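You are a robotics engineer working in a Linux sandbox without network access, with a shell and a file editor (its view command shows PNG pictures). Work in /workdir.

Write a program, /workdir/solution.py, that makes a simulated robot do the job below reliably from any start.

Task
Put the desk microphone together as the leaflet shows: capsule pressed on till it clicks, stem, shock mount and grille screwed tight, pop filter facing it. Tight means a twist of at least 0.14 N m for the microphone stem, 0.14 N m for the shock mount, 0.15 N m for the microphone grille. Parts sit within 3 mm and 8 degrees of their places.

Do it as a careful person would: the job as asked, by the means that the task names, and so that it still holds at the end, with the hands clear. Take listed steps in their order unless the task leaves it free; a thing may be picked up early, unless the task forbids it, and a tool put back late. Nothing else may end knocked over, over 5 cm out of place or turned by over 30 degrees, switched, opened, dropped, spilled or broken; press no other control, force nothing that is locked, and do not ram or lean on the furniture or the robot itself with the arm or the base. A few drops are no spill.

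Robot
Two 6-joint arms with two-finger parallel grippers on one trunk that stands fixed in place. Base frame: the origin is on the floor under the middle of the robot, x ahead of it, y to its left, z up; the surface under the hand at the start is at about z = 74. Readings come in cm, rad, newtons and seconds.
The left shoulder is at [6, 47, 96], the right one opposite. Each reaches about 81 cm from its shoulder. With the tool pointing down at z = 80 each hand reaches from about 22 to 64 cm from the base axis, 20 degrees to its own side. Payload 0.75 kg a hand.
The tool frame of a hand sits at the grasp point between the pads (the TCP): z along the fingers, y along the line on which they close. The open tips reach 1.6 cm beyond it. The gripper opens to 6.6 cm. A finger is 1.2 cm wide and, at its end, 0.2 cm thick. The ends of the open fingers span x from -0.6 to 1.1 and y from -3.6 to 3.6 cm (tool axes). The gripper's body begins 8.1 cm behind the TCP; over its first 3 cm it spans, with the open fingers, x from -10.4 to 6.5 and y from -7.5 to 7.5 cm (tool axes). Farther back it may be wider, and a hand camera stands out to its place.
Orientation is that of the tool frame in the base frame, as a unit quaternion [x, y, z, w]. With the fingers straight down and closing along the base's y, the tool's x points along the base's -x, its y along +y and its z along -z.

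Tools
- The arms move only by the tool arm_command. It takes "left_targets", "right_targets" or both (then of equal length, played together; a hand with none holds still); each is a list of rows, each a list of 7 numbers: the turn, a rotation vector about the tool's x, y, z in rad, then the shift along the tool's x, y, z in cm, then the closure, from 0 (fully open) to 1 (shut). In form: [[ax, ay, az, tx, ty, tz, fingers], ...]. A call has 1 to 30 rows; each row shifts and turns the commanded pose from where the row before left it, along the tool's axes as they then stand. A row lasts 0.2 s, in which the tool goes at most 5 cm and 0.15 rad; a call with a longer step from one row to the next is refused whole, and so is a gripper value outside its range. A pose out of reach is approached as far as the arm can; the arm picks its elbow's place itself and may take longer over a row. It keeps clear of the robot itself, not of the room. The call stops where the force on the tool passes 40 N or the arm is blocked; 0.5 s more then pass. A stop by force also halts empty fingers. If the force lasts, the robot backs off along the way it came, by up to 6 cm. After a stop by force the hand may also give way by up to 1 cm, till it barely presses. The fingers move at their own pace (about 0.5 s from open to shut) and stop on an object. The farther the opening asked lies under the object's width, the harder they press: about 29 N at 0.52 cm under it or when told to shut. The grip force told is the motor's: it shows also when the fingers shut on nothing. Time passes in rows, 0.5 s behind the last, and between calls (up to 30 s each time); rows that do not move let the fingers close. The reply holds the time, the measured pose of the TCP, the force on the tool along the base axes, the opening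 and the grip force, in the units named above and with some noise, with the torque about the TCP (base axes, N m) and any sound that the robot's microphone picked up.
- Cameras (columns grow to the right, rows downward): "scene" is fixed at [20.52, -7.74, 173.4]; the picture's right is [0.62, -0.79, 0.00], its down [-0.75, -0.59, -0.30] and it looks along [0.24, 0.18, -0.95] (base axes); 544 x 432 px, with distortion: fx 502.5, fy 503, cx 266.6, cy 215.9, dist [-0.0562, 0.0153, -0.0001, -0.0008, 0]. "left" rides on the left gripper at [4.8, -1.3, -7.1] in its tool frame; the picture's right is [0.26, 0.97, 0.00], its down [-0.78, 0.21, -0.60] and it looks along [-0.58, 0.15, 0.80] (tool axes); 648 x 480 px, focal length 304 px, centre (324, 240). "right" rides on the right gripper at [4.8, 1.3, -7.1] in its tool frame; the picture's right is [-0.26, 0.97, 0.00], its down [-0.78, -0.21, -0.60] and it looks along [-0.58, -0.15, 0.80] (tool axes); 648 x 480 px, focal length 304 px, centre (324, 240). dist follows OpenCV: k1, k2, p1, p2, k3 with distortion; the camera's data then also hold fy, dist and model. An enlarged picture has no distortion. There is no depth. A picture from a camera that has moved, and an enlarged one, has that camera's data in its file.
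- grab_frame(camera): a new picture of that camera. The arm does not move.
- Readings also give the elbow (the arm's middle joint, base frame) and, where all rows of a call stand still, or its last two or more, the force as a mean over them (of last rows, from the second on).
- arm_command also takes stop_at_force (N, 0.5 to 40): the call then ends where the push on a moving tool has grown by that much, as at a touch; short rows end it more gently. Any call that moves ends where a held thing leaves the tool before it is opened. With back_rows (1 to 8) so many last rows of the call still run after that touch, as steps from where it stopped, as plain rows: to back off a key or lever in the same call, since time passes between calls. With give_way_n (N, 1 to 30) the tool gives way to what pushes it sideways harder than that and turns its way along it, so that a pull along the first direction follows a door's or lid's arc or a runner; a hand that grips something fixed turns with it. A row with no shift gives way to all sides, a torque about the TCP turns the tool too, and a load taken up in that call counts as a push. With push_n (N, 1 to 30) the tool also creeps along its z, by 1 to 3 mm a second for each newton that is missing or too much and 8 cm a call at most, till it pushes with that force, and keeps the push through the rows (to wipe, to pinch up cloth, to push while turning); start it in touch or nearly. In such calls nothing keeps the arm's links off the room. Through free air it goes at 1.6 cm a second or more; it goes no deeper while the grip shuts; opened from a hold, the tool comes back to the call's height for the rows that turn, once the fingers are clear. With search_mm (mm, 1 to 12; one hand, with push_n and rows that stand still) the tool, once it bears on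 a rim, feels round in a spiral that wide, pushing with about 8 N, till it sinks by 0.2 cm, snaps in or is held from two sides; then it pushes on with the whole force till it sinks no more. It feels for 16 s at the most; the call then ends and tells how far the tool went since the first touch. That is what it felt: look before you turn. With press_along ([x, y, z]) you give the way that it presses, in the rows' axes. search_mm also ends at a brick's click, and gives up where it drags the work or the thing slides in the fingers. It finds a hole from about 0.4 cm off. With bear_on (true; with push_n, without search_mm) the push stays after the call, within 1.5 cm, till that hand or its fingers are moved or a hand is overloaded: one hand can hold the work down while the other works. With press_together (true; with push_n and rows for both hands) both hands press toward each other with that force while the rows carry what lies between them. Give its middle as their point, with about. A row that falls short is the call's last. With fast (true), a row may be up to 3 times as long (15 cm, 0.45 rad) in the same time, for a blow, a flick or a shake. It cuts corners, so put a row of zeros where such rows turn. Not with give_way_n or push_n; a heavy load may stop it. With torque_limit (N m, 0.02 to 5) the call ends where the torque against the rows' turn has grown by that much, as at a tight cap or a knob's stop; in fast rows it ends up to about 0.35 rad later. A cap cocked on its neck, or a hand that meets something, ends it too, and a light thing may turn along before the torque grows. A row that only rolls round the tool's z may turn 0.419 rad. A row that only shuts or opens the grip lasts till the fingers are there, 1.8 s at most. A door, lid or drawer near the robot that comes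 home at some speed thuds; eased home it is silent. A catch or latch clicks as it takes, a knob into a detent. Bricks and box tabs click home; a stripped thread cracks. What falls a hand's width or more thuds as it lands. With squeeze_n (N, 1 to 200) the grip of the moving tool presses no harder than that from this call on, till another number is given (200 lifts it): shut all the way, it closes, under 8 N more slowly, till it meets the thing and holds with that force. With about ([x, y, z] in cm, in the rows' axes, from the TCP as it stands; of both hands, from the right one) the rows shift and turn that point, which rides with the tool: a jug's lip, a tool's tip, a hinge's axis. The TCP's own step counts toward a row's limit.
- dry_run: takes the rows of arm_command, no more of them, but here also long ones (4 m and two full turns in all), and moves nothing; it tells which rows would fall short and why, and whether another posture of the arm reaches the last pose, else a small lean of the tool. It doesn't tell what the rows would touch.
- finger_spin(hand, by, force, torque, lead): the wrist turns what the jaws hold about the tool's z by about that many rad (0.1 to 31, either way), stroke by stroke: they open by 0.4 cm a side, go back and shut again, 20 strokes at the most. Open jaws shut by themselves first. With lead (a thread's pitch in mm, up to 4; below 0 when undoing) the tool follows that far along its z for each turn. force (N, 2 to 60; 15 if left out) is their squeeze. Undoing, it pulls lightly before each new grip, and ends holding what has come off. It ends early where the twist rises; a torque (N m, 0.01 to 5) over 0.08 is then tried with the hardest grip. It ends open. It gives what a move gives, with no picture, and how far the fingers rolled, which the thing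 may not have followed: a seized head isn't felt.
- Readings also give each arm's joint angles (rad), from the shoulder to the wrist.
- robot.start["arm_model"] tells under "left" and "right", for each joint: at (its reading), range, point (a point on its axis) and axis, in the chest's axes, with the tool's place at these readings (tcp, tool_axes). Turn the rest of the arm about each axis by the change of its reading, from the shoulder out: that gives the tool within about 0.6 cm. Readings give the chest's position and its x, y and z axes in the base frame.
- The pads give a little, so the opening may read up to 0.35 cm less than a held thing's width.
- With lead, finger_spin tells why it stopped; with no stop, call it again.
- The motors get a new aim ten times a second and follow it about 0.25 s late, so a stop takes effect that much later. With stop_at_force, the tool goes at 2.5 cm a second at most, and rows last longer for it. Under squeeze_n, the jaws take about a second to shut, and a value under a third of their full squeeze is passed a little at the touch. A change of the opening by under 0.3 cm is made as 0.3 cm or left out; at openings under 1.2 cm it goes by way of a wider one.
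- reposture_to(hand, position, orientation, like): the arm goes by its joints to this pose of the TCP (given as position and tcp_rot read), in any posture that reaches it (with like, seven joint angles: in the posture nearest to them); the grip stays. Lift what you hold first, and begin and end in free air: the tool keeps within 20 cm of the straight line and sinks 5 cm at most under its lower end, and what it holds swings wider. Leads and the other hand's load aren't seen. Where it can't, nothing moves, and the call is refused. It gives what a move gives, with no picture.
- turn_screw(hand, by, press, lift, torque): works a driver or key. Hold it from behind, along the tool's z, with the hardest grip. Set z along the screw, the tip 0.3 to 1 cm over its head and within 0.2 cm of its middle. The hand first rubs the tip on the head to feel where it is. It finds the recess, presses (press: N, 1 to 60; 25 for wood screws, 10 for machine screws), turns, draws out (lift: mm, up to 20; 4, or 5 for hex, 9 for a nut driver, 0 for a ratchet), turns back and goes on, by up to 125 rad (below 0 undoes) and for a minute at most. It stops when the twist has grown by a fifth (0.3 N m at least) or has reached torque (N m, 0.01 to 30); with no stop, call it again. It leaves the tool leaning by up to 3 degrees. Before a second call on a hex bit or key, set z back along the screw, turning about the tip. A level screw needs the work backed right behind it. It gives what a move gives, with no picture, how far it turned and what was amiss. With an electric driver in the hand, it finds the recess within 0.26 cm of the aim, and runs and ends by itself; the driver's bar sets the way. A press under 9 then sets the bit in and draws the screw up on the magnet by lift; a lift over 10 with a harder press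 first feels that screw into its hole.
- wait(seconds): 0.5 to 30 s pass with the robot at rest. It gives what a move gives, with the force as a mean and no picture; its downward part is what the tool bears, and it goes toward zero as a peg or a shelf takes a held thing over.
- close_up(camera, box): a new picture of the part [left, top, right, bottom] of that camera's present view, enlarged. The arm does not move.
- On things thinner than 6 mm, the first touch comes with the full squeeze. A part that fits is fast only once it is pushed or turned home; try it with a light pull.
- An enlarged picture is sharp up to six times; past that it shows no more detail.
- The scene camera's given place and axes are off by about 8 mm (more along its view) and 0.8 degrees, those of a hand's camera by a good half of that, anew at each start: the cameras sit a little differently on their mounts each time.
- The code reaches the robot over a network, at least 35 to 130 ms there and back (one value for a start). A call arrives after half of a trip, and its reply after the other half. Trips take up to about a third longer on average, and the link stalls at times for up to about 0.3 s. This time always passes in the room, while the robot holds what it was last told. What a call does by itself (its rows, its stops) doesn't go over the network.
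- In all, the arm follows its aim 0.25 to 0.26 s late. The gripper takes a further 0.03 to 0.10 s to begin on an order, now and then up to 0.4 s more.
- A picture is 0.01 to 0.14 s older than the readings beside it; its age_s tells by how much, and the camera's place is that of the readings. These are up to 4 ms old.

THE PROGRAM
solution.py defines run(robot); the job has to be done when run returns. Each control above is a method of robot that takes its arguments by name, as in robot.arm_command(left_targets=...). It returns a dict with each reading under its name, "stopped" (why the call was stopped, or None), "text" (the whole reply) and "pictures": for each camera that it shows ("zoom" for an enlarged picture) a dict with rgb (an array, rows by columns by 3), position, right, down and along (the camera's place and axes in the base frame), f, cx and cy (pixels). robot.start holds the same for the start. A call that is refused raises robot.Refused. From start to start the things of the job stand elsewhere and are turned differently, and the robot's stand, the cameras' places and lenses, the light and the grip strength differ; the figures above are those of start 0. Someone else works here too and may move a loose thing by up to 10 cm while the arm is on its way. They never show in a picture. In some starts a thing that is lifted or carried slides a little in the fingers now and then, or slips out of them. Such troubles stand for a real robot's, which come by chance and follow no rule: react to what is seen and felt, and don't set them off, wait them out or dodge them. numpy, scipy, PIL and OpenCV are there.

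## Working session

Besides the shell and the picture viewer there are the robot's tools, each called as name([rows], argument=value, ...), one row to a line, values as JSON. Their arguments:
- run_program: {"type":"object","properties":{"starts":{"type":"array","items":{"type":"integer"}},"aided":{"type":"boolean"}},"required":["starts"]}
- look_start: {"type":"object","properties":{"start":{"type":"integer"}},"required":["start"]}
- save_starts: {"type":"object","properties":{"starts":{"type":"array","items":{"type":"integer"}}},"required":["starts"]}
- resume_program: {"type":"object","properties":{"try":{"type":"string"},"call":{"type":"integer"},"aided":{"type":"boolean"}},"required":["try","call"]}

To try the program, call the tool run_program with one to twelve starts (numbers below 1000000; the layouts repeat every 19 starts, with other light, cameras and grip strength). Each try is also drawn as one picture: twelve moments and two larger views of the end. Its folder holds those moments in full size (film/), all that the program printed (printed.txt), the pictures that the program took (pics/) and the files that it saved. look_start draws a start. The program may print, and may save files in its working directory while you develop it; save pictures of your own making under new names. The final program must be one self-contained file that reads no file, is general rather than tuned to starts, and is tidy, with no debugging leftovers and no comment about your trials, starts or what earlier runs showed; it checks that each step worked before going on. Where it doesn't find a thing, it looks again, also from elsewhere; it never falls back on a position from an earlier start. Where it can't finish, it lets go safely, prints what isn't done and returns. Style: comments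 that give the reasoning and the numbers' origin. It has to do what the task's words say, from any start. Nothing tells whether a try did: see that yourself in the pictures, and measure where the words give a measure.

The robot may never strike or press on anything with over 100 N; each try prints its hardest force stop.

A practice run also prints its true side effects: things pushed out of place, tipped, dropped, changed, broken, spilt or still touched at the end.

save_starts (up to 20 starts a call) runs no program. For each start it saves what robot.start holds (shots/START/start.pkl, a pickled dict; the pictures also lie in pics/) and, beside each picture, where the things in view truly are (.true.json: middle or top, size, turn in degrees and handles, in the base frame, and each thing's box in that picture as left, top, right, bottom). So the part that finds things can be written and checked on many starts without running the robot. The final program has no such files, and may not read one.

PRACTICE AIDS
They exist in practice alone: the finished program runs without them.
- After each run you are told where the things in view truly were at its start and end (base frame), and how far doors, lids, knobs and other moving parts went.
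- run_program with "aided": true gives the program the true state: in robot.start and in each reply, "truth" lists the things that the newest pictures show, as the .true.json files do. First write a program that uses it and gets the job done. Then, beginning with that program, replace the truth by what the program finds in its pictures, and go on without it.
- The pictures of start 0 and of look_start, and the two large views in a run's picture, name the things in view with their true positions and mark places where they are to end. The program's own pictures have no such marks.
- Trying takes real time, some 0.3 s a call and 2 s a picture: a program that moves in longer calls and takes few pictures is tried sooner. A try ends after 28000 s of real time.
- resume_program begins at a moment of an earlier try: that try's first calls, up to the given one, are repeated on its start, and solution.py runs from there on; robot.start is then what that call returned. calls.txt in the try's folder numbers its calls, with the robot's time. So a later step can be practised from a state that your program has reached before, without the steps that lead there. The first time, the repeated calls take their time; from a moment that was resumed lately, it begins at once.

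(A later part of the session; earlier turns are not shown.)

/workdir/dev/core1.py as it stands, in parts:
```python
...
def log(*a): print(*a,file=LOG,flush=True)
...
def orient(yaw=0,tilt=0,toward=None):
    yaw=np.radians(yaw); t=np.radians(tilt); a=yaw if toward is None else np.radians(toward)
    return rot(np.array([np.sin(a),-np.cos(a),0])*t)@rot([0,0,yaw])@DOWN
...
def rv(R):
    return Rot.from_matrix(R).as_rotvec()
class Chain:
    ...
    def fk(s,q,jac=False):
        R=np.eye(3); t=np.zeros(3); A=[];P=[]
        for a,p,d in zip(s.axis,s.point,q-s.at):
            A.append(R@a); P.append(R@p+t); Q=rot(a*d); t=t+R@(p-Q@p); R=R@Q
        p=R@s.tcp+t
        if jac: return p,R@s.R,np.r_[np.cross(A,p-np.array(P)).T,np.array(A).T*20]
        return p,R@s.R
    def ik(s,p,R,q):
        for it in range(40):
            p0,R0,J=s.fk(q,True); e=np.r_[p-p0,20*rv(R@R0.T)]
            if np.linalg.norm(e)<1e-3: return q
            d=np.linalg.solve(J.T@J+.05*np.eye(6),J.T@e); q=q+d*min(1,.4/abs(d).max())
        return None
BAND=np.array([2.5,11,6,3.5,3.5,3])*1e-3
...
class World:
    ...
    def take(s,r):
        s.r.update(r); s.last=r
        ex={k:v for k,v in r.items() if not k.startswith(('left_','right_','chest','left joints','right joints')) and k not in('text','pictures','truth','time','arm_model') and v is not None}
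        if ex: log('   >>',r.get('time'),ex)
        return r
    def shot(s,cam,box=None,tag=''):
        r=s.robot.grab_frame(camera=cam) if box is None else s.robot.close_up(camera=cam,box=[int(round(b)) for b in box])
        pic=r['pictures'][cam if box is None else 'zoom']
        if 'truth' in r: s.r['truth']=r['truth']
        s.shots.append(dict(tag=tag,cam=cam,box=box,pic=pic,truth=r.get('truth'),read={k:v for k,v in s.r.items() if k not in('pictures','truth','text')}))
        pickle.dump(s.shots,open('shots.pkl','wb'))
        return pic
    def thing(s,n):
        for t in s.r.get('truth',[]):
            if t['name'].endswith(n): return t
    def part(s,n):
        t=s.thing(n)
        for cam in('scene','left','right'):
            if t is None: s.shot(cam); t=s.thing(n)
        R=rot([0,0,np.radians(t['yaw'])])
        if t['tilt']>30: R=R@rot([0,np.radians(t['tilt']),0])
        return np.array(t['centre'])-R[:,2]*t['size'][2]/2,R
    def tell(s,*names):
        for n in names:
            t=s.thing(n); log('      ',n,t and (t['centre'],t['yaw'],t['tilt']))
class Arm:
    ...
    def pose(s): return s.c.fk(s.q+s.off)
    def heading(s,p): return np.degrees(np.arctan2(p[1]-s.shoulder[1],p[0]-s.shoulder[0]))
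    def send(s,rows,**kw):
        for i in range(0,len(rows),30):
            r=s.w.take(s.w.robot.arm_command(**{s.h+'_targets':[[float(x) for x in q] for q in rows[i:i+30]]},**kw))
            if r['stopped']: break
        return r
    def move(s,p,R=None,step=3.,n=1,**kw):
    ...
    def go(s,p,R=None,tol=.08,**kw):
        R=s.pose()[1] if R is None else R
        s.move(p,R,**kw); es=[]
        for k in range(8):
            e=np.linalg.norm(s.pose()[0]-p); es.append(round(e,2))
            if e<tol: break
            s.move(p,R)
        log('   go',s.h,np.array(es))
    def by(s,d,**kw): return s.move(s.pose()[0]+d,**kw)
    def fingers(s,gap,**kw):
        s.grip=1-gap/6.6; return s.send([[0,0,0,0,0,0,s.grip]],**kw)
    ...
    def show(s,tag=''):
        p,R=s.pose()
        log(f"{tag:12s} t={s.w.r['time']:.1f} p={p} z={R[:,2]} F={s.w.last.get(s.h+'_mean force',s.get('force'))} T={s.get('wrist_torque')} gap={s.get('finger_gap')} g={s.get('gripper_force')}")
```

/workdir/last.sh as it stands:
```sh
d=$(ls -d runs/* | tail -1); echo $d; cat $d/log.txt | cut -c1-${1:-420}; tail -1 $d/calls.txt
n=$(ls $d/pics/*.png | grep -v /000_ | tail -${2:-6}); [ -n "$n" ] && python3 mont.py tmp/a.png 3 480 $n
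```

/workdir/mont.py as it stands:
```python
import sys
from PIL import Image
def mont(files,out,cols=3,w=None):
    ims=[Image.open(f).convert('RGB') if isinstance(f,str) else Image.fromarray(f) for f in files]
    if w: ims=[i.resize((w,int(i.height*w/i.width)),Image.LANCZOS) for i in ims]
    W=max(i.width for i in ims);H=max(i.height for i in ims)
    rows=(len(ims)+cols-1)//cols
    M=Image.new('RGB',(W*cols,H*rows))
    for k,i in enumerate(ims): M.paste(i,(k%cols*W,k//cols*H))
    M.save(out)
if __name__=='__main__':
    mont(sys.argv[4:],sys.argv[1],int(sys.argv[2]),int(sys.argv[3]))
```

View /workdir/tmp/a.png

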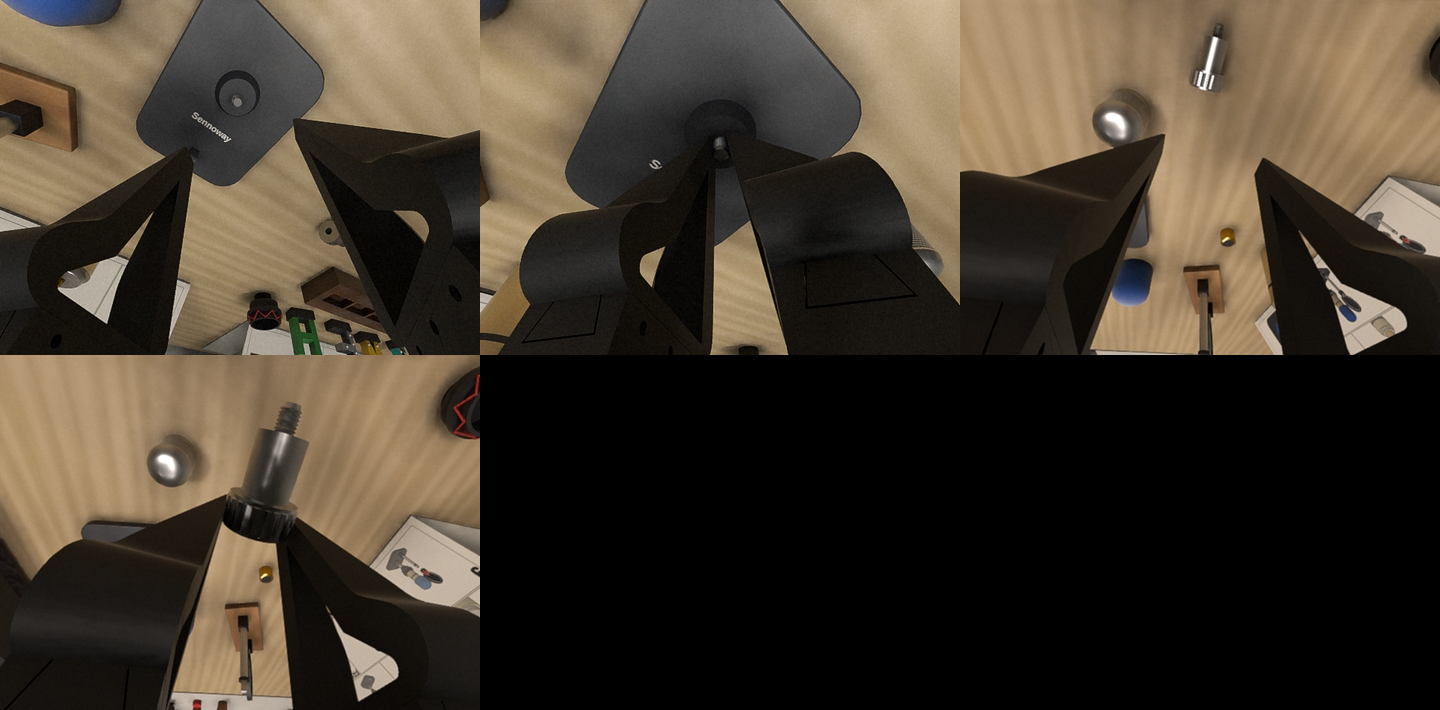

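```bash
cd /workdir; sed -i "s/k not in('text','pictures','truth','time','arm_model') and v is not None/k not in('text','pictures','truth','time','arm_model','stops so far') and v is not None/" dev/core1.py
cat >> dev/core1.py <<'E'
    def swing(s,p,R,seed=None,step=3.):
        q0=s.q; g=np.array([0,.4,1.3,0,1.2,0.]); g[0]=s.c.at[0]
        hd=np.radians(s.heading(p-20*R[:,2])); g[0]=hd if s.h=='right' else -hd
        q1=s.c.ik(np.asarray(p,float),R,g if seed is None else seed)-s.off; log('   swing',q0,q1)
        T=np.linspace(0,1,40); P=[s.c.fk(q0+(q1-q0)*t) for t in T]
        n=int(np.ceil(max(max(np.linalg.norm(b[0]-a[0])/step,np.linalg.norm(rv(a[1].T@b[1]))/.12) for a,b in zip(P,P[1:]))*39))+1
        P=[s.c.fk(q0+s.slack+(q1-q0)*t) for t in np.linspace(0,1,n+1)]
        r=s.send([[*rv(a[1].T@b[1]),*(a[1].T@(b[0]-a[0])),s.grip] for a,b in zip(P,P[1:])]); s.slack=np.clip(q1+s.slack-s.q,-BAND,BAND); log('   at',s.q)
E
cat dev/core1.py > solution.py; cat >> solution.py <<'E'
def run(robot):
    w=World(robot,1); L,R=w.L,w.R
    o,Q=w.part('base'); stud=o+Q@[0,1.63,0]; so,sQ=w.part('stem')
    L.move([25,30,105],orient(-30))
    G=orient(50); R.move(stud+[0,0,12]-G[:,0]*.5,G); R.fingers(2); R.go(stud+[0,0,3.85]-G[:,0]*.5,G,tol=.15); R.fingers(0); R.show('grip')
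    p=R.pose()[0]
    for k in range(1,5):
        R.move(p+np.array([-1.6,-.3,0])*k,G,step=.5); R.show('drag'); w.tell('base')
    R.fingers(2); R.by([0,0,15]); w.tell('base')
    a=sQ[:,2]; knob=so+a*.65
    yaw=np.degrees(np.arctan2(a[1],a[0])); G=orient(yaw)
    L.swing(knob+[0,0,14]-G[:,0]*.5,G); L.fingers(4.5); w.shot('left'); L.move(knob+[0,0,4]-G[:,0]*.5,G); L.go(knob+[0,0,.6]-G[:,0]*.5,G,tol=.15); L.show('at stem')
    L.fingers(0); L.show('grip'); w.tell('stem'); L.by([0,0,20]); L.show('lift'); w.shot('left'); w.tell('stem')
    H=np.array([32,0,100.])
    GA=orient(-75,55); L.swing(H,GA); L.go(H,GA,tol=.15); L.show('present'); w.tell('stem'); w.shot('left')
    t=w.thing('stem'); tl=np.radians(t['tilt']); a=np.array([np.cos(np.radians(-75))*np.sin(tl),np.sin(np.radians(-75))*np.sin(tl),np.cos(tl)])
    GB=orient(105,t['tilt']); c=np.array(t['centre']); log(a,GB[:,2])
    R.fingers(3.2); R.swing(c+a*8,GB); w.shot('right'); R.move(c+a*4,GB); R.go(c+a*1.3,GB,tol=.1); w.shot('right'); w.shot('left'); R.show('at'); w.tell('stem')
    R.fingers(0); R.show('grip');L.show('A'); w.tell('stem'); L.fingers(4.5); w.tell('stem'); L.by(-GA[:,2]*6); w.shot('left'); w.shot('right'); w.tell('stem')
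    R.move([33,-5,92],orient(55)); w.tell('stem');  w.shot('right')
E
```

```text
(no output)
```

run_program(starts=[1], aided=true)

```text
start 1: the program ran to its end; ended at 69 s after 59 calls; force stops 0; side effects: mic stem is still touched; picture: runs/011_start1/film.png
truly, at the start (base frame, cm): microphone base middle [43.3, -2.9, 75.6], turned 86.0 degrees; microphone body middle [62.6, -7.8, 78.6], turned 104.0 degrees; foam windshield middle [41.4, -15.4, 76.8], turned -94.0 degrees; pop filter post middle [52.8, -16.1, 81.0], turned -76.0 degrees; pop filter middle [54.8, -24.3, 80.2], turned -76.0 degrees; microphone stem middle [48.9, 17.6, 75.2], turned 83.0 degrees; shock mount middle [67.9, 20.7, 76.2], turned -75.0 degrees; microphone capsule middle [54.7, -4.5, 74.9], turned -64.0 degrees; microphone grille middle [41.7, 11.9, 76.2], turned -143.0 degrees; peg board middle [54.0, -20.9, 75.2], turned -76.0 degrees; red sign letter middle [47.5, 26.0, 77.6], turned -98.0 degrees
truly, at the end (base frame, cm): microphone base middle [36.4, -3.9, 75.6], turned 90.0 degrees; microphone body middle [62.6, -7.8, 78.6], turned 104.0 degrees; foam windshield middle [41.4, -15.4, 76.8], turned -94.0 degrees; pop filter post middle [52.8, -16.1, 81.0], turned -76.0 degrees; pop filter middle [54.8, -24.3, 80.2], turned -76.0 degrees; microphone stem middle [34.9, -4.6, 91.5], turned 49.0 degrees; shock mount middle [67.9, 20.7, 76.2], turned -75.0 degrees; microphone capsule middle [54.7, -4.5, 74.9], turned -64.0 degrees; microphone grille middle [41.7, 11.9, 76.2], turned -143.0 degrees; red sign letter middle [47.5, 26.0, 77.6], turned -98.0 degrees; peg board middle [54.0, -20.9, 75.2], turned -76.0 degrees; green sign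 letter middle [68.5, 30.0, 77.6], turned 105.0 degrees; purple sign letter middle [47.5, 45.0, 77.6], turned -102.0 degrees
```

```bash
cd /workdir; sh last.sh 420 9
```

```text
runs/011_start1
   go right [0.13]
grip         t=7.4 p=[42.   -2.47 77.74] z=[-0.01 -0.01 -1.  ] F=[-0.84, -0.55, 7.02] T=[-0.1, 0.1, 0.04] gap=0.71 g=33.0
drag         t=8.8 p=[41.4  -3.02 77.76] z=[ 0.01  0.01 -1.  ] F=[8.7, 7.7, 1.4] T=[-0.04, 0.11, -0.06] gap=0.71 g=32.9
       base ([42.8, -3.4, 75.6], 88.0, 0)
drag         t=10.5 p=[40.06 -3.8  77.77] z=[ 0.01  0.01 -1.  ] F=[11.1, 5.2, 2.9] T=[-0.08, 0.03, 0.03] gap=0.71 g=32.7
       base ([41.5, -4.1, 75.6], 90.0, 0)
drag         t=12.3 p=[38.22 -4.12 77.76] z=[ 0.01  0.   -1.  ] F=[10.8, 1.5, 1.4] T=[-0.07, -0.03, 0.03] gap=0.71 g=32.9
       base ([39.6, -4.4, 75.6], 90.0, 0)
drag         t=14.1 p=[35.46 -3.82 77.77] z=[ 0. -0. -1.] F=[10.1, 1.7, 2.4] T=[-0.15, 0.03, 0.01] gap=0.71 g=33.0
       base ([36.9, -4.0, 75.6], 91.0, 0)
       base ([36.4, -3.9, 75.6], 90.0, 0)
   swing [ 0.77 -0.36  1.97 -0.07  1.49  0.13] [ 0.66  0.67  1.12 -0.08  1.32  2.  ]
   at [ 0.66  0.66  1.12 -0.07  1.33  1.98]
   go left [0.69 0.66 0.63 0.44 0.38 0.22 0.12]
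at stem      t=28.6 p=[48.79 16.55 76.19] z=[ 0. -0. -1.] F=[0.8, -0.9, 0.5] T=[0.04, 0.07, 0.02] gap=4.49 g=0.1
grip         t=29.6 p=[48.76 16.55 76.15] z=[ 0.  0. -1.] F=[-0.14, 0.24, 0.17] T=[-0.04, -0.04, 0.03] gap=2.6 g=33.3
       stem ([49.1, 17.6, 75.2], 108.0, 100)
lift         t=31.5 p=[48.58 16.67 95.72] z=[-0.01  0.01 -1.  ] F=[0.6, -0.9, -3.4] T=[-0.05, -0.08, 0.06] gap=2.6 g=33.0
       stem ([49.0, 17.8, 94.8], 106.0, 100)
   swing [ 0.66  0.63  0.98 -0.08  1.51  1.99] [ 1.    0.17  1.85  0.92  0.31 -1.24]
   >> 35.7 {'left hand out of reach, approached as far as the arm can': 'row 17 (row 17: the arm would meet the other arm; short by 0.8 cm and 0.087 rad)'}
   >> 36.4 {'left hand out of reach, approached as far as the arm can': 'row 1 (row 1: the arm would meet the other arm; short by 0.4 cm and 0.07 rad)'}
   at [0.77 0.41 1.38 0.37 0.93 0.48]
   >> 37.2 {'left hand out of reach, approached as far as the arm can': 'row 1 (row 1: the arm would meet the other arm; short by 0.8 cm and 0.122 rad)'}
   >> 38.0 {'left hand out of reach, approached as far as the arm can': 'row 1 (row 1: the arm would meet the other arm; short by 0.9 cm and 0.122 rad)'}
   >> 38.7 {'left hand out of reach, approached as far as the arm can': 'row 1 (row 1: the arm would meet the other arm; short by 0.9 cm and 0.122 rad)'}
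   >> 39.5 {'left hand out of reach, approached as far as the arm can': 'row 1 (row 1: the arm would meet the other arm; short by 0.8 cm and 0.122 rad)'}
   >> 40.3 {'left hand out of reach, approached as far as the arm can': 'row 1 (row 1: the arm would meet the other arm; short by 0.8 cm and 0.122 rad)'}
   >> 41.0 {'left hand out of reach, approached as far as the arm can': 'row 1 (row 1: the arm would meet the other arm; short by 0.8 cm and 0.122 rad)'}
   >> 41.8 {'left hand out of reach, approached as far as the arm can': 'row 1 (row 1: the arm would meet the other arm; short by 0.8 cm and 0.122 rad)'}
   >> 42.6 {'left hand out of reach, approached as far as the arm can': 'row 1 (row 1: the arm would meet the other arm; short by 0.9 cm and 0.122 rad)'}
   >> 43.3 {'left hand out of reach, approached as far as the arm can': 'row 1 (row 1: the arm would meet the other arm; short by 0.8 cm and 0.122 rad)'}
   go left [11.49 11.48 11.47 11.49 11.48 11.48 11.47 11.46]
present      t=43.3 p=[41.95  5.28 97.96] z=[ 0.06 -0.53 -0.84] F=[7.8, 1.4, -0.3] T=[-0.05, 0.54, -0.22] gap=2.6 g=33.1
       stem ([43.3, 4.7, 97.2], 78.0, 96)
[ 0.26 -0.96 -0.1 ] [-0.26  0.96  0.1 ]
   swing [1.04 0.62 1.09 0.08 1.47 0.04] [ 0.48  0.83  1.35  1.87  1.44 -2.25]
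   >> 45.1 {'right hand out of reach, approached as far as the arm can': 'row 1 (row 1: the arm would meet the other arm; short by 0.7 cm and 0.105 rad)'}
   at [1.04 0.62 1.09 0.08 1.47 0.04]
   >> 47.4 {'stopped': 'stopped in row 8 (right hand): the arm was blocked (hand on the other arm); the commanded pose is now the measured one', 'stopped in row 8 (right hand)': 'the arm was blocked (hand on the other arm); the commanded pose is now the measured one'}
   >> 56.1 {'stopped': 'stopped in row 1 (right hand): the arm was blocked (hand on the other arm); the commanded pose is now the measured one', 'stopped in row 1 (right hand)': 'the arm was blocked (hand on the other arm); the commanded pose is now the measured one'}
   go right [3.12 2.32 1.31 1.26 1.07 0.93 0.83 0.75]
at           t=56.9 p=[43.05  3.82 96.74] z=[-0.27  0.96  0.1 ] F=[-4.3, -1.0, 2.0] T=[0.05, -0.02, -0.03] gap=3.23 g=0.5
       stem ([43.4, 4.5, 99.1], 105.0, 78)
grip         t=62.6 p=[42.7   4.11 96.65] z=[-0.28  0.96  0.1 ] F=[-4.1, -1.0, 2.18] T=[-0.08, 0.32, -0.01] gap=1.13 g=32.5
A            t=62.6 p=[42.64  5.16 98.99] z=[ 0.09 -0.55 -0.83] F=[2.62, -0.04, -2.12] T=[0.08, -0.31, 0.09] gap=2.44 g=32.8
       stem ([44.0, 5.0, 99.1], 106.0, 78)
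       stem ([44.0, 5.1, 97.9], 99.0, 96)
       stem ([45.4, 4.0, 98.0], 98.0, 95)
       stem ([34.9, -4.6, 91.5], 50.0, 88)
59 69.0 s grab_frame
```

View /workdir/tmp/a.png

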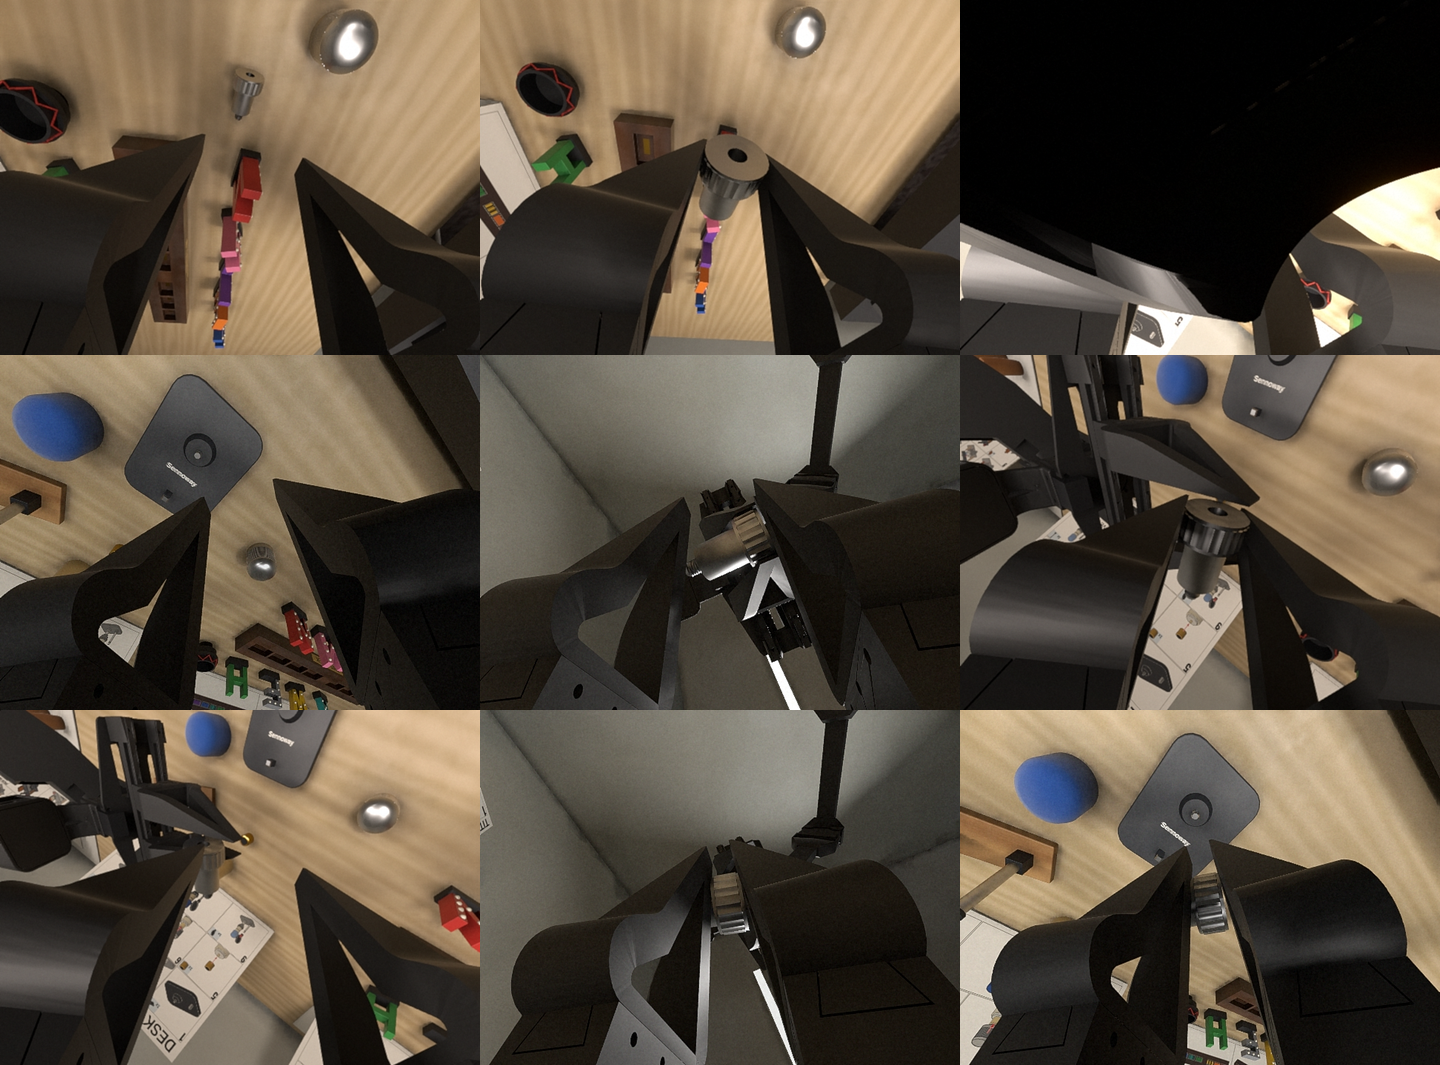

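```bash
cd /workdir; ls; ls dev tmp runs; cat dev/base0.py; cat dev/kin0.py
```

```text
dev
last.sh
mont.py
pics
runs
shots
solution.py
start0
tmp
dev:
base0.py
core1.py
kin0.py
vis0.py

runs:
002_start0
003_start0
004_start2
004_start8
005_start2
006_start1
006_start17
007_start0
007_start2
007_start8
008_start17
009_start1
009_start17
010_start1
011_start1

tmp:
a.png
b.png
cal.py
cal2.py
cal_006_start1.pkl
cal_006_start17.pkl
fing.py
fing2.py
geo.py
o.txt
rect.py
t.py
import numpy as np, time, pickle, cv2
from scipy.spatial.transform import Rotation as Rot
DOWN=np.diag([-1.,1,-1])
def rot(v): return Rot.from_rotvec(np.asarray(v,float)).as_matrix()
def rv(R): return Rot.from_matrix(R).as_rotvec()
def orient(yaw=0,tilt=0,toward=None):
    "yaw: heading of -x tool axis; tilt: fingers lean toward heading `toward`"
    yaw=np.radians(yaw); t=np.radians(tilt); a=yaw if toward is None else np.radians(toward)
    return rot(np.array([np.sin(a),-np.cos(a),0])*t)@rot([0,0,yaw])@DOWN
class Dev:
    def __init__(s,robot):
        s.robot=robot; s.r=dict(robot.start); s.grip={h:(0. if s.r[h+'_finger_gap']>6.4 else 1.) for h in('left','right')}; s.shots=[]; s.t0=time.time()
    def take(s,r):
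        s.r.update(r); s.last=r; return r
    def p(s,h): return np.array(s.r[h+'_position'],float)
    def R(s,h): return Rot.from_quat(s.r[h+'_tcp_rot']).as_matrix()
    def rows(s,h,p,R,step=4.,n=1):
        p0,R0=s.p(h),s.R(h)
        d=np.asarray(p,float)-p0; w=np.zeros(3) if R is None else rv(R0.T@R)
        n=max(n,int(np.ceil(max(np.linalg.norm(d)/step,np.linalg.norm(w)/0.14))))
        return [[*(w/n),*((R0@rot(w*k/n)).T@d/n),s.grip[h]] for k in range(n)]
    def cmd(s,h,rows,**kw):
        for i in range(0,len(rows),30):
            r=s.take(s.robot.arm_command(**{h+'_targets':[[float(x) for x in q] for q in rows[i:i+30]]},**kw))
            if r['stopped']: print('STOPPED',r['stopped']); break
        return r
    def go(s,h,p,R=None,step=4.,tol=None,n=1,**kw):
        r=s.cmd(h,s.rows(h,p,R,step,n),**kw)
        if tol:
            for k in range(8):
                if np.linalg.norm(s.p(h)-p)<tol: break
                r=s.cmd(h,s.rows(h,p,R,step))
        return r
    def fingers(s,h,g,**kw):
        s.grip[h]=g; return s.cmd(h,[[0,0,0,0,0,0,g]],**kw)
    def shot(s,cam,box=None,tag=''):
        r=s.robot.grab_frame(camera=cam) if box is None else s.robot.close_up(camera=cam,box=[int(round(b)) for b in box])
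        pic=r['pictures'][cam if box is None else 'zoom']
        if 'truth' in r: s.r['truth']=r['truth']
        s.shots.append(dict(tag=tag,cam=cam,box=box,pic=pic,truth=r.get('truth'),read={k:v for k,v in s.r.items() if k not in('pictures','truth','text')}))
        return pic
    def save(s): pickle.dump(s.shots,open('shots.pkl','wb'))
    def thing(s,n):
        for t in s.r['truth']:
            if n in t['name'] and not(n=='filter' and 'post' in t['name']): return t
    def show(s,h,tag=''):
        r=s.last
        ex={k:v for k,v in r.items() if not k.startswith(('left_','right_','chest','left joints','right joints')) and k not in('text','pictures','truth','time','arm_model') and v is not None}
        print(f"{tag:14s} t={s.r['time']:.1f} p={np.round(s.p(h),2)} tilt={np.round(np.degrees(rv(s.R(h)@DOWN.T)),1)} F={s.r[h+'_force']} T={s.r[h+'_wrist_torque']} gap={s.r[h+'_finger_gap']} g={s.r[h+'_gripper_force']}",ex)
def project(pic,P):
    P=np.asarray(P,float)-np.asarray(pic['position']); z=P@pic['along']; x=P@pic['right']/z; y=P@pic['down']/z
    if 'dist' in pic:
        k1,k2,p1,p2,k3=pic['dist']; r2=x*x+y*y; g=1+r2*(k1+r2*(k2+r2*k3))
        x,y=x*g+2*p1*x*y+p2*(r2+2*x*x), y*g+p1*(r2+2*y*y)+2*p2*x*y
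    return np.stack([pic['f']*x+pic['cx'],pic.get('fy',pic['f'])*y+pic['cy']],-1)
JI=[0,1,3,4,5,6]
def rot(v):
    return cv2.Rodrigues(np.asarray(v,float))[0]
def rv(R):
    return Rot.from_matrix(R).as_rotvec()
class Chain:
    def __init__(s,m):
        s.at=np.array(m['at'])[JI]; s.axis=np.array(m['axis'])[JI]; s.axis/=np.linalg.norm(s.axis,axis=1,keepdims=True)
        s.point=np.array(m['point'])[JI]+[0,0,96]; s.tcp=np.array(m['tcp'])+[0,0,96]; s.R=Rot.from_matrix(np.array(m['tool_axes']).T).as_matrix(); s.range=np.array(m['range'])[JI]
    def fk(s,q,jac=False):
        R=np.eye(3); t=np.zeros(3); A=[];P=[]
        for a,p,d in zip(s.axis,s.point,q-s.at):
            A.append(R@a); P.append(R@p+t); Q=rot(a*d); t=t+R@(p-Q@p); R=R@Q
        p=R@s.tcp+t
        if jac: return p,R@s.R,np.r_[np.cross(A,p-np.array(P)).T,np.array(A).T*20]
        return p,R@s.R
    def ik(s,p,R,q):
        for it in range(40):
            p0,R0,J=s.fk(q,True); e=np.r_[p-p0,20*rv(R@R0.T)]
            if np.linalg.norm(e)<1e-3: return q
            d=np.linalg.solve(J.T@J+.05*np.eye(6),J.T@e); q=q+d*min(1,.4/abs(d).max())
        return None
```

```bash
cd /workdir; cat dev/core1.py; cat dev/vis0.py; cat last.sh mont.py
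```

```text
import numpy as np, time, pickle, cv2
from scipy.spatial.transform import Rotation as Rot
np.set_printoptions(suppress=True,linewidth=200,precision=2)
LOG=open('log.txt','w')
def log(*a): print(*a,file=LOG,flush=True)
DOWN=np.diag([-1.,1,-1]); UP=np.array([0,0,1.])
def orient(yaw=0,tilt=0,toward=None):
    yaw=np.radians(yaw); t=np.radians(tilt); a=yaw if toward is None else np.radians(toward)
    return rot(np.array([np.sin(a),-np.cos(a),0])*t)@rot([0,0,yaw])@DOWN
JI=[0,1,3,4,5,6]
def rot(v):
    return cv2.Rodrigues(np.asarray(v,float))[0]
def rv(R):
    return Rot.from_matrix(R).as_rotvec()
class Chain:
    def __init__(s,m):
        s.at=np.array(m['at'])[JI]; s.axis=np.array(m['axis'])[JI]; s.axis/=np.linalg.norm(s.axis,axis=1,keepdims=True)
        s.point=np.array(m['point'])[JI]+[0,0,96]; s.tcp=np.array(m['tcp'])+[0,0,96]; s.R=Rot.from_matrix(np.array(m['tool_axes']).T).as_matrix(); s.range=np.array(m['range'])[JI]
    def fk(s,q,jac=False):
        R=np.eye(3); t=np.zeros(3); A=[];P=[]
        for a,p,d in zip(s.axis,s.point,q-s.at):
            A.append(R@a); P.append(R@p+t); Q=rot(a*d); t=t+R@(p-Q@p); R=R@Q
        p=R@s.tcp+t
        if jac: return p,R@s.R,np.r_[np.cross(A,p-np.array(P)).T,np.array(A).T*20]
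        return p,R@s.R
    def ik(s,p,R,q):
        for it in range(40):
            p0,R0,J=s.fk(q,True); e=np.r_[p-p0,20*rv(R@R0.T)]
            if np.linalg.norm(e)<1e-3: return q
            d=np.linalg.solve(J.T@J+.05*np.eye(6),J.T@e); q=q+d*min(1,.4/abs(d).max())
        return None
BAND=np.array([2.5,11,6,3.5,3.5,3])*1e-3
CAL={1:{'left':[-2.23,.07,-.17,4.38,1.88,4.13],'right':[1.48,.58,-.65,-3.81,-.56,2.21]},17:{'left':[1.06,.04,-.13,-2.39,-.67,-4.29],'right':[-.26,-.2,.26,1.21,-1.14,-1.23]}}
class World:
    def __init__(s,robot,start):
        s.robot=robot; s.r=dict(robot.start); s.last=s.r; s.shots=[]
        model=pickle.load(open(f'/workdir/shots/{start}/start.pkl','rb'))['arm_model']
        s.L=Arm(s,'left',model['left'],CAL[start]['left']); s.R=Arm(s,'right',model['right'],CAL[start]['right'])
    def take(s,r):
        s.r.update(r); s.last=r
        ex={k:v for k,v in r.items() if not k.startswith(('left_','right_','chest','left joints','right joints')) and k not in('text','pictures','truth','time','arm_model','stops so far') and v is not None}
        if ex: log('   >>',r.get('time'),ex)
        return r
    def shot(s,cam,box=None,tag=''):
        r=s.robot.grab_frame(camera=cam) if box is None else s.robot.close_up(camera=cam,box=[int(round(b)) for b in box])
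        pic=r['pictures'][cam if box is None else 'zoom']
        if 'truth' in r: s.r['truth']=r['truth']
        s.shots.append(dict(tag=tag,cam=cam,box=box,pic=pic,truth=r.get('truth'),read={k:v for k,v in s.r.items() if k not in('pictures','truth','text')}))
        pickle.dump(s.shots,open('shots.pkl','wb'))
        return pic
    def thing(s,n):
        for t in s.r.get('truth',[]):
            if t['name'].endswith(n): return t
    def part(s,n):
        t=s.thing(n)
        for cam in('scene','left','right'):
            if t is None: s.shot(cam); t=s.thing(n)
        R=rot([0,0,np.radians(t['yaw'])])
        if t['tilt']>30: R=R@rot([0,np.radians(t['tilt']),0])
        return np.array(t['centre'])-R[:,2]*t['size'][2]/2,R
    def tell(s,*names):
        for n in names:
            t=s.thing(n); log('      ',n,t and (t['centre'],t['yaw'],t['tilt']))
class Arm:
    def __init__(s,w,h,model,off):
        s.w=w; s.h=h; s.c=Chain(model); s.off=np.radians(off); s.slack=np.zeros(6); s.grip=0. if w.r[h+'_gripper_force']<1 and w.r[h+'_finger_gap']>6.4 else 1. if w.r[h+'_gripper_force']>1 else 1-w.r[h+'_finger_gap']/6.6
        s.shoulder=s.c.point[1]
    def get(s,k): return s.w.r[s.h+'_'+k]
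    @property
    def q(s): return s.c.ik(np.array(s.get('position')),Rot.from_quat(s.get('tcp_rot')).as_matrix(),np.array(s.get('joint angles'))[JI])
    def pose(s): return s.c.fk(s.q+s.off)
    def heading(s,p): return np.degrees(np.arctan2(p[1]-s.shoulder[1],p[0]-s.shoulder[0]))
    def send(s,rows,**kw):
        for i in range(0,len(rows),30):
            r=s.w.take(s.w.robot.arm_command(**{s.h+'_targets':[[float(x) for x in q] for q in rows[i:i+30]]},**kw))
            if r['stopped']: break
        return r
    def move(s,p,R=None,step=3.,n=1,**kw):
        q0=s.q; p0,R0=s.c.fk(q0+s.off); p=np.asarray(p,float); R=R0 if R is None else R; w=rv(R@R0.T)
        n=max(n,int(np.ceil(max(np.linalg.norm(p-p0)/step,np.linalg.norm(w)/.11))))
        q=q0; slack=s.slack.copy(); a=s.c.fk(q+slack); rows=[]
        for k in range(1,n+1):
            q1=s.c.ik(p0+(p-p0)*k/n,rot(w*k/n)@R0,q+s.off)
            if q1 is None: raise RuntimeError(f'out of reach {p}')
            q1=q1-s.off; d=np.clip((q1-q)/2e-3,-1,1); slack=slack+abs(d)*(np.sign(d)*BAND-slack); q=q1
            b=s.c.fk(q+slack); rows.append([*rv(a[1].T@b[1]),*(a[1].T@(b[0]-a[0])),s.grip]); a=b
        r=s.send(rows,**kw); s.slack=np.clip(q+slack-s.q,-BAND,BAND)
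        return r
    def go(s,p,R=None,tol=.08,**kw):
        R=s.pose()[1] if R is None else R
        s.move(p,R,**kw); es=[]
        for k in range(8):
            e=np.linalg.norm(s.pose()[0]-p); es.append(round(e,2))
            if e<tol: break
            s.move(p,R)
        log('   go',s.h,np.array(es))
    def by(s,d,**kw): return s.move(s.pose()[0]+d,**kw)
    def fingers(s,gap,**kw):
        s.grip=1-gap/6.6; return s.send([[0,0,0,0,0,0,s.grip]],**kw)
    def still(s,n=2,**kw): return s.send([[0,0,0,0,0,0,s.grip]]*n,**kw)
    def along(s,d):
        q=s.q; p,R=s.c.fk(q+s.off); p0,R0=s.c.fk(q); p1,_=s.c.fk(s.c.ik(p+np.asarray(d)*.5,R,q+s.off)-s.off); v=R0.T@(p1-p0); return [float(x) for x in v/np.linalg.norm(v)]
    def show(s,tag=''):
        p,R=s.pose()
        log(f"{tag:12s} t={s.w.r['time']:.1f} p={p} z={R[:,2]} F={s.w.last.get(s.h+'_mean force',s.get('force'))} T={s.get('wrist_torque')} gap={s.get('finger_gap')} g={s.get('gripper_force')}")
    def swing(s,p,R,seed=None,step=3.):
        q0=s.q; g=np.array([0,.4,1.3,0,1.2,0.]); g[0]=s.c.at[0]
        hd=np.radians(s.heading(p-20*R[:,2])); g[0]=hd if s.h=='right' else -hd
        q1=s.c.ik(np.asarray(p,float),R,g if seed is None else seed)-s.off; log('   swing',q0,q1)
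        T=np.linspace(0,1,40); P=[s.c.fk(q0+(q1-q0)*t) for t in T]
        n=int(np.ceil(max(max(np.linalg.norm(b[0]-a[0])/step,np.linalg.norm(rv(a[1].T@b[1]))/.12) for a,b in zip(P,P[1:]))*39))+1
        P=[s.c.fk(q0+s.slack+(q1-q0)*t) for t in np.linspace(0,1,n+1)]
        r=s.send([[*rv(a[1].T@b[1]),*(a[1].T@(b[0]-a[0])),s.grip] for a,b in zip(P,P[1:])]); s.slack=np.clip(q1+s.slack-s.q,-BAND,BAND); log('   at',s.q)
from scipy.spatial import ConvexHull
from scipy.ndimage import map_coordinates
class Solid:
    def __init__(s,V):
        s.V=np.asarray(V,float); H=ConvexHull(s.V); eq=H.equations; s.planes=np.unique(np.round(eq,5),axis=0)
        E=[];F=[]
        for i,tri in enumerate(H.simplices):
            for k,j in enumerate(H.neighbors[i]):
                if j>i and eq[i,:3]@eq[j,:3]<0.99999: E.append(np.delete(tri,k)); F.append((eq[i],eq[j]))
        s.E=s.V[np.array(E)]; s.F=np.array(F); s.crease=(s.F[:,0,:3]*s.F[:,1,:3]).sum(1)<0.8
def lathe(prof,at=(0,0),n=32):
    a=np.arange(n)*2*np.pi/n
    return Solid([(at[0]+r*np.cos(t),at[1]+r*np.sin(t),z) for r,z in prof for t in a])
def block(hx,hy,z0,z1,at=(0,0),ch=0,chz=None):
    L=[(hx,hy,z0),(hx,hy,z1)] if not ch else [(hx,hy,z0),(hx,hy,z1-(chz or ch)),(hx-ch,hy-ch,z1)]
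    return Solid([(at[0]+a*x,at[1]+b*y,z) for x,y,z in L for a in(-1,1) for b in(-1,1)])
def plate(hx,hy,r,levels):
    a=np.linspace(0,np.pi/2,7)
    return Solid([(sx*(hx-r+(r-i)*np.cos(t)),sy*(hy-r+(r-i)*np.sin(t)),z) for i,z in levels for t in a for sx in(-1,1) for sy in(-1,1)])
def hidden(solid,eye,P,margin=0.02):
    n,o=solid.planes[:,:3],solid.planes[:,3]+margin
    a=n@eye+o; b=P@n.T+o
    with np.errstate(divide='ignore',invalid='ignore'): t=a/(a-b)
    t0=np.where((a>0)&(b<0),t,0).max(1); t1=np.where((a<0)&(b>0),t,1).min(1)
    return ~((a>0)&(b>=0)).any(1)&(t0<t1)
def contour(model,eye,step):
    Ps=[];Ts=[];Os=[]
    for s in model:
        front=s.F[...,:3]@eye+s.F[...,3]>0; sil=front[:,0]!=front[:,1]; use=sil|(s.crease&front.all(1))
        A,B=s.E[use,0],s.E[use,1]; L=np.linalg.norm(B-A,axis=1); c=np.r_[0,np.cumsum(L)]
        u=np.arange(step/2,c[-1],step); k=np.searchsorted(c,u)-1
        T=(B-A)[k]/L[k,None]; Ps.append(A[k]+T*(u-c[k])[:,None]); Ts.append(T); Os.append(sil[use][k])
    P,T,O=map(np.concatenate,(Ps,Ts,Os)); keep=np.ones(len(P),bool)
    for s in model: keep&=~hidden(s,eye,P)
    return P[keep],T[keep],O[keep]
def gradients(pic):
    if 'g' not in pic:
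        im=cv2.GaussianBlur(np.sqrt(pic['rgb'].astype('f4')*255),(0,0),1.0); pic['im']=im
        gx=cv2.Sobel(im,-1,1,0)/8; gy=cv2.Sobel(im,-1,0,1)/8
        pic['g']=(gx,gy)
    return pic['g']
def outline(pic,model,R,o,step):
    P,T,O=contour(model,R.T@(np.array(pic['position'])-o),step); W=P@R.T+o
    uv=project(pic,W); t=project(pic,W+.01*T@R.T)-uv; t/=np.linalg.norm(t,axis=1,keepdims=True)+1e-9
    return P,uv,np.c_[t[:,1],-t[:,0]]
def profile(pic,uv,n,R):
    gradients(pic); im=pic['im']; d=np.arange(-R-1,R+2); out=0
    for s in(-1.5,0,1.5):
        q=uv[:,None]+n[:,None]*d[:,None]+s*np.c_[n[:,1],-n[:,0]][:,None]
        out=out+cv2.remap(im,q[...,0].astype('f4'),q[...,1].astype('f4'),cv2.INTER_LINEAR,borderMode=cv2.BORDER_REPLICATE)
    return np.linalg.norm(out[:,2:]-out[:,:-2],axis=2)/6
def edges(pic,uv,n,sig):
    R=int(3*sig)+2; g=profile(pic,uv,n,R); d=np.arange(-R,R+1)
    pk=(g[:,1:-1]>=g[:,2:])&(g[:,1:-1]>g[:,:-2])&(g[:,1:-1]>1.5); w=pk*np.sqrt(g[:,1:-1])*np.exp(-d[1:-1]**2/2/sig**2); k=w.argmax(1)+1; r=np.arange(len(k)); ok=w.max(1)>.3
    a,b,c=g[r,k-1],g[r,k],g[r,k+1]; e=d[k]+.5*(a-c)/(a-2*b+c-1e-9)
    H,W=pic['rgb'].shape[:2]; ok&=(uv>3).all(1)&(uv[:,0]<W-4)&(uv[:,1]<H-4)
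    return np.where(ok,e,0),ok*np.minimum(b/8,1)
def fit6(pic,model,R,o,sigs=(8,6,4,3,2,2,1.5,1.5),step=.25):
    for sig in sigs:
        P,uv,n=outline(pic,model,R,o,step); e,w0=edges(pic,uv,n,sig); W=P@R.T
        J=np.array([((project(pic,o+W+d)-uv)*n).sum(1)/1e-3 for d in [np.cross(a*1e-3,W) for a in np.eye(3)]+[a*1e-3 for a in np.eye(3)]]).T
        x=np.zeros(6)
        for it in range(4):
            r=e-J@x; w=w0/(1+(r/(sig/2))**2)**2; x=np.linalg.solve(J.T@(J*w[:,None])+np.diag([30]*3+[.3]*3)*sig**2,J.T@(w*e))
        R=rot(x[:3])@R; o=o+x[3:]
    return R,o,((abs(r)<1)*(w0>.2)).mean()
d=$(ls -d runs/* | tail -1); echo $d; cat $d/log.txt | cut -c1-${1:-420}; tail -1 $d/calls.txt
n=$(ls $d/pics/*.png | grep -v /000_ | tail -${2:-6}); [ -n "$n" ] && python3 mont.py tmp/a.png 3 480 $n
import sys
from PIL import Image
def mont(files,out,cols=3,w=None):
    ims=[Image.open(f).convert('RGB') if isinstance(f,str) else Image.fromarray(f) for f in files]
    if w: ims=[i.resize((w,int(i.height*w/i.width)),Image.LANCZOS) for i in ims]
    W=max(i.width for i in ims);H=max(i.height for i in ims)
    rows=(len(ims)+cols-1)//cols
    M=Image.new('RGB',(W*cols,H*rows))
    for k,i in enumerate(ims): M.paste(i,(k%cols*W,k//cols*H))
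    M.save(out)
if __name__=='__main__':
    mont(sys.argv[4:],sys.argv[1],int(sys.argv[2]),int(sys.argv[3]))
```

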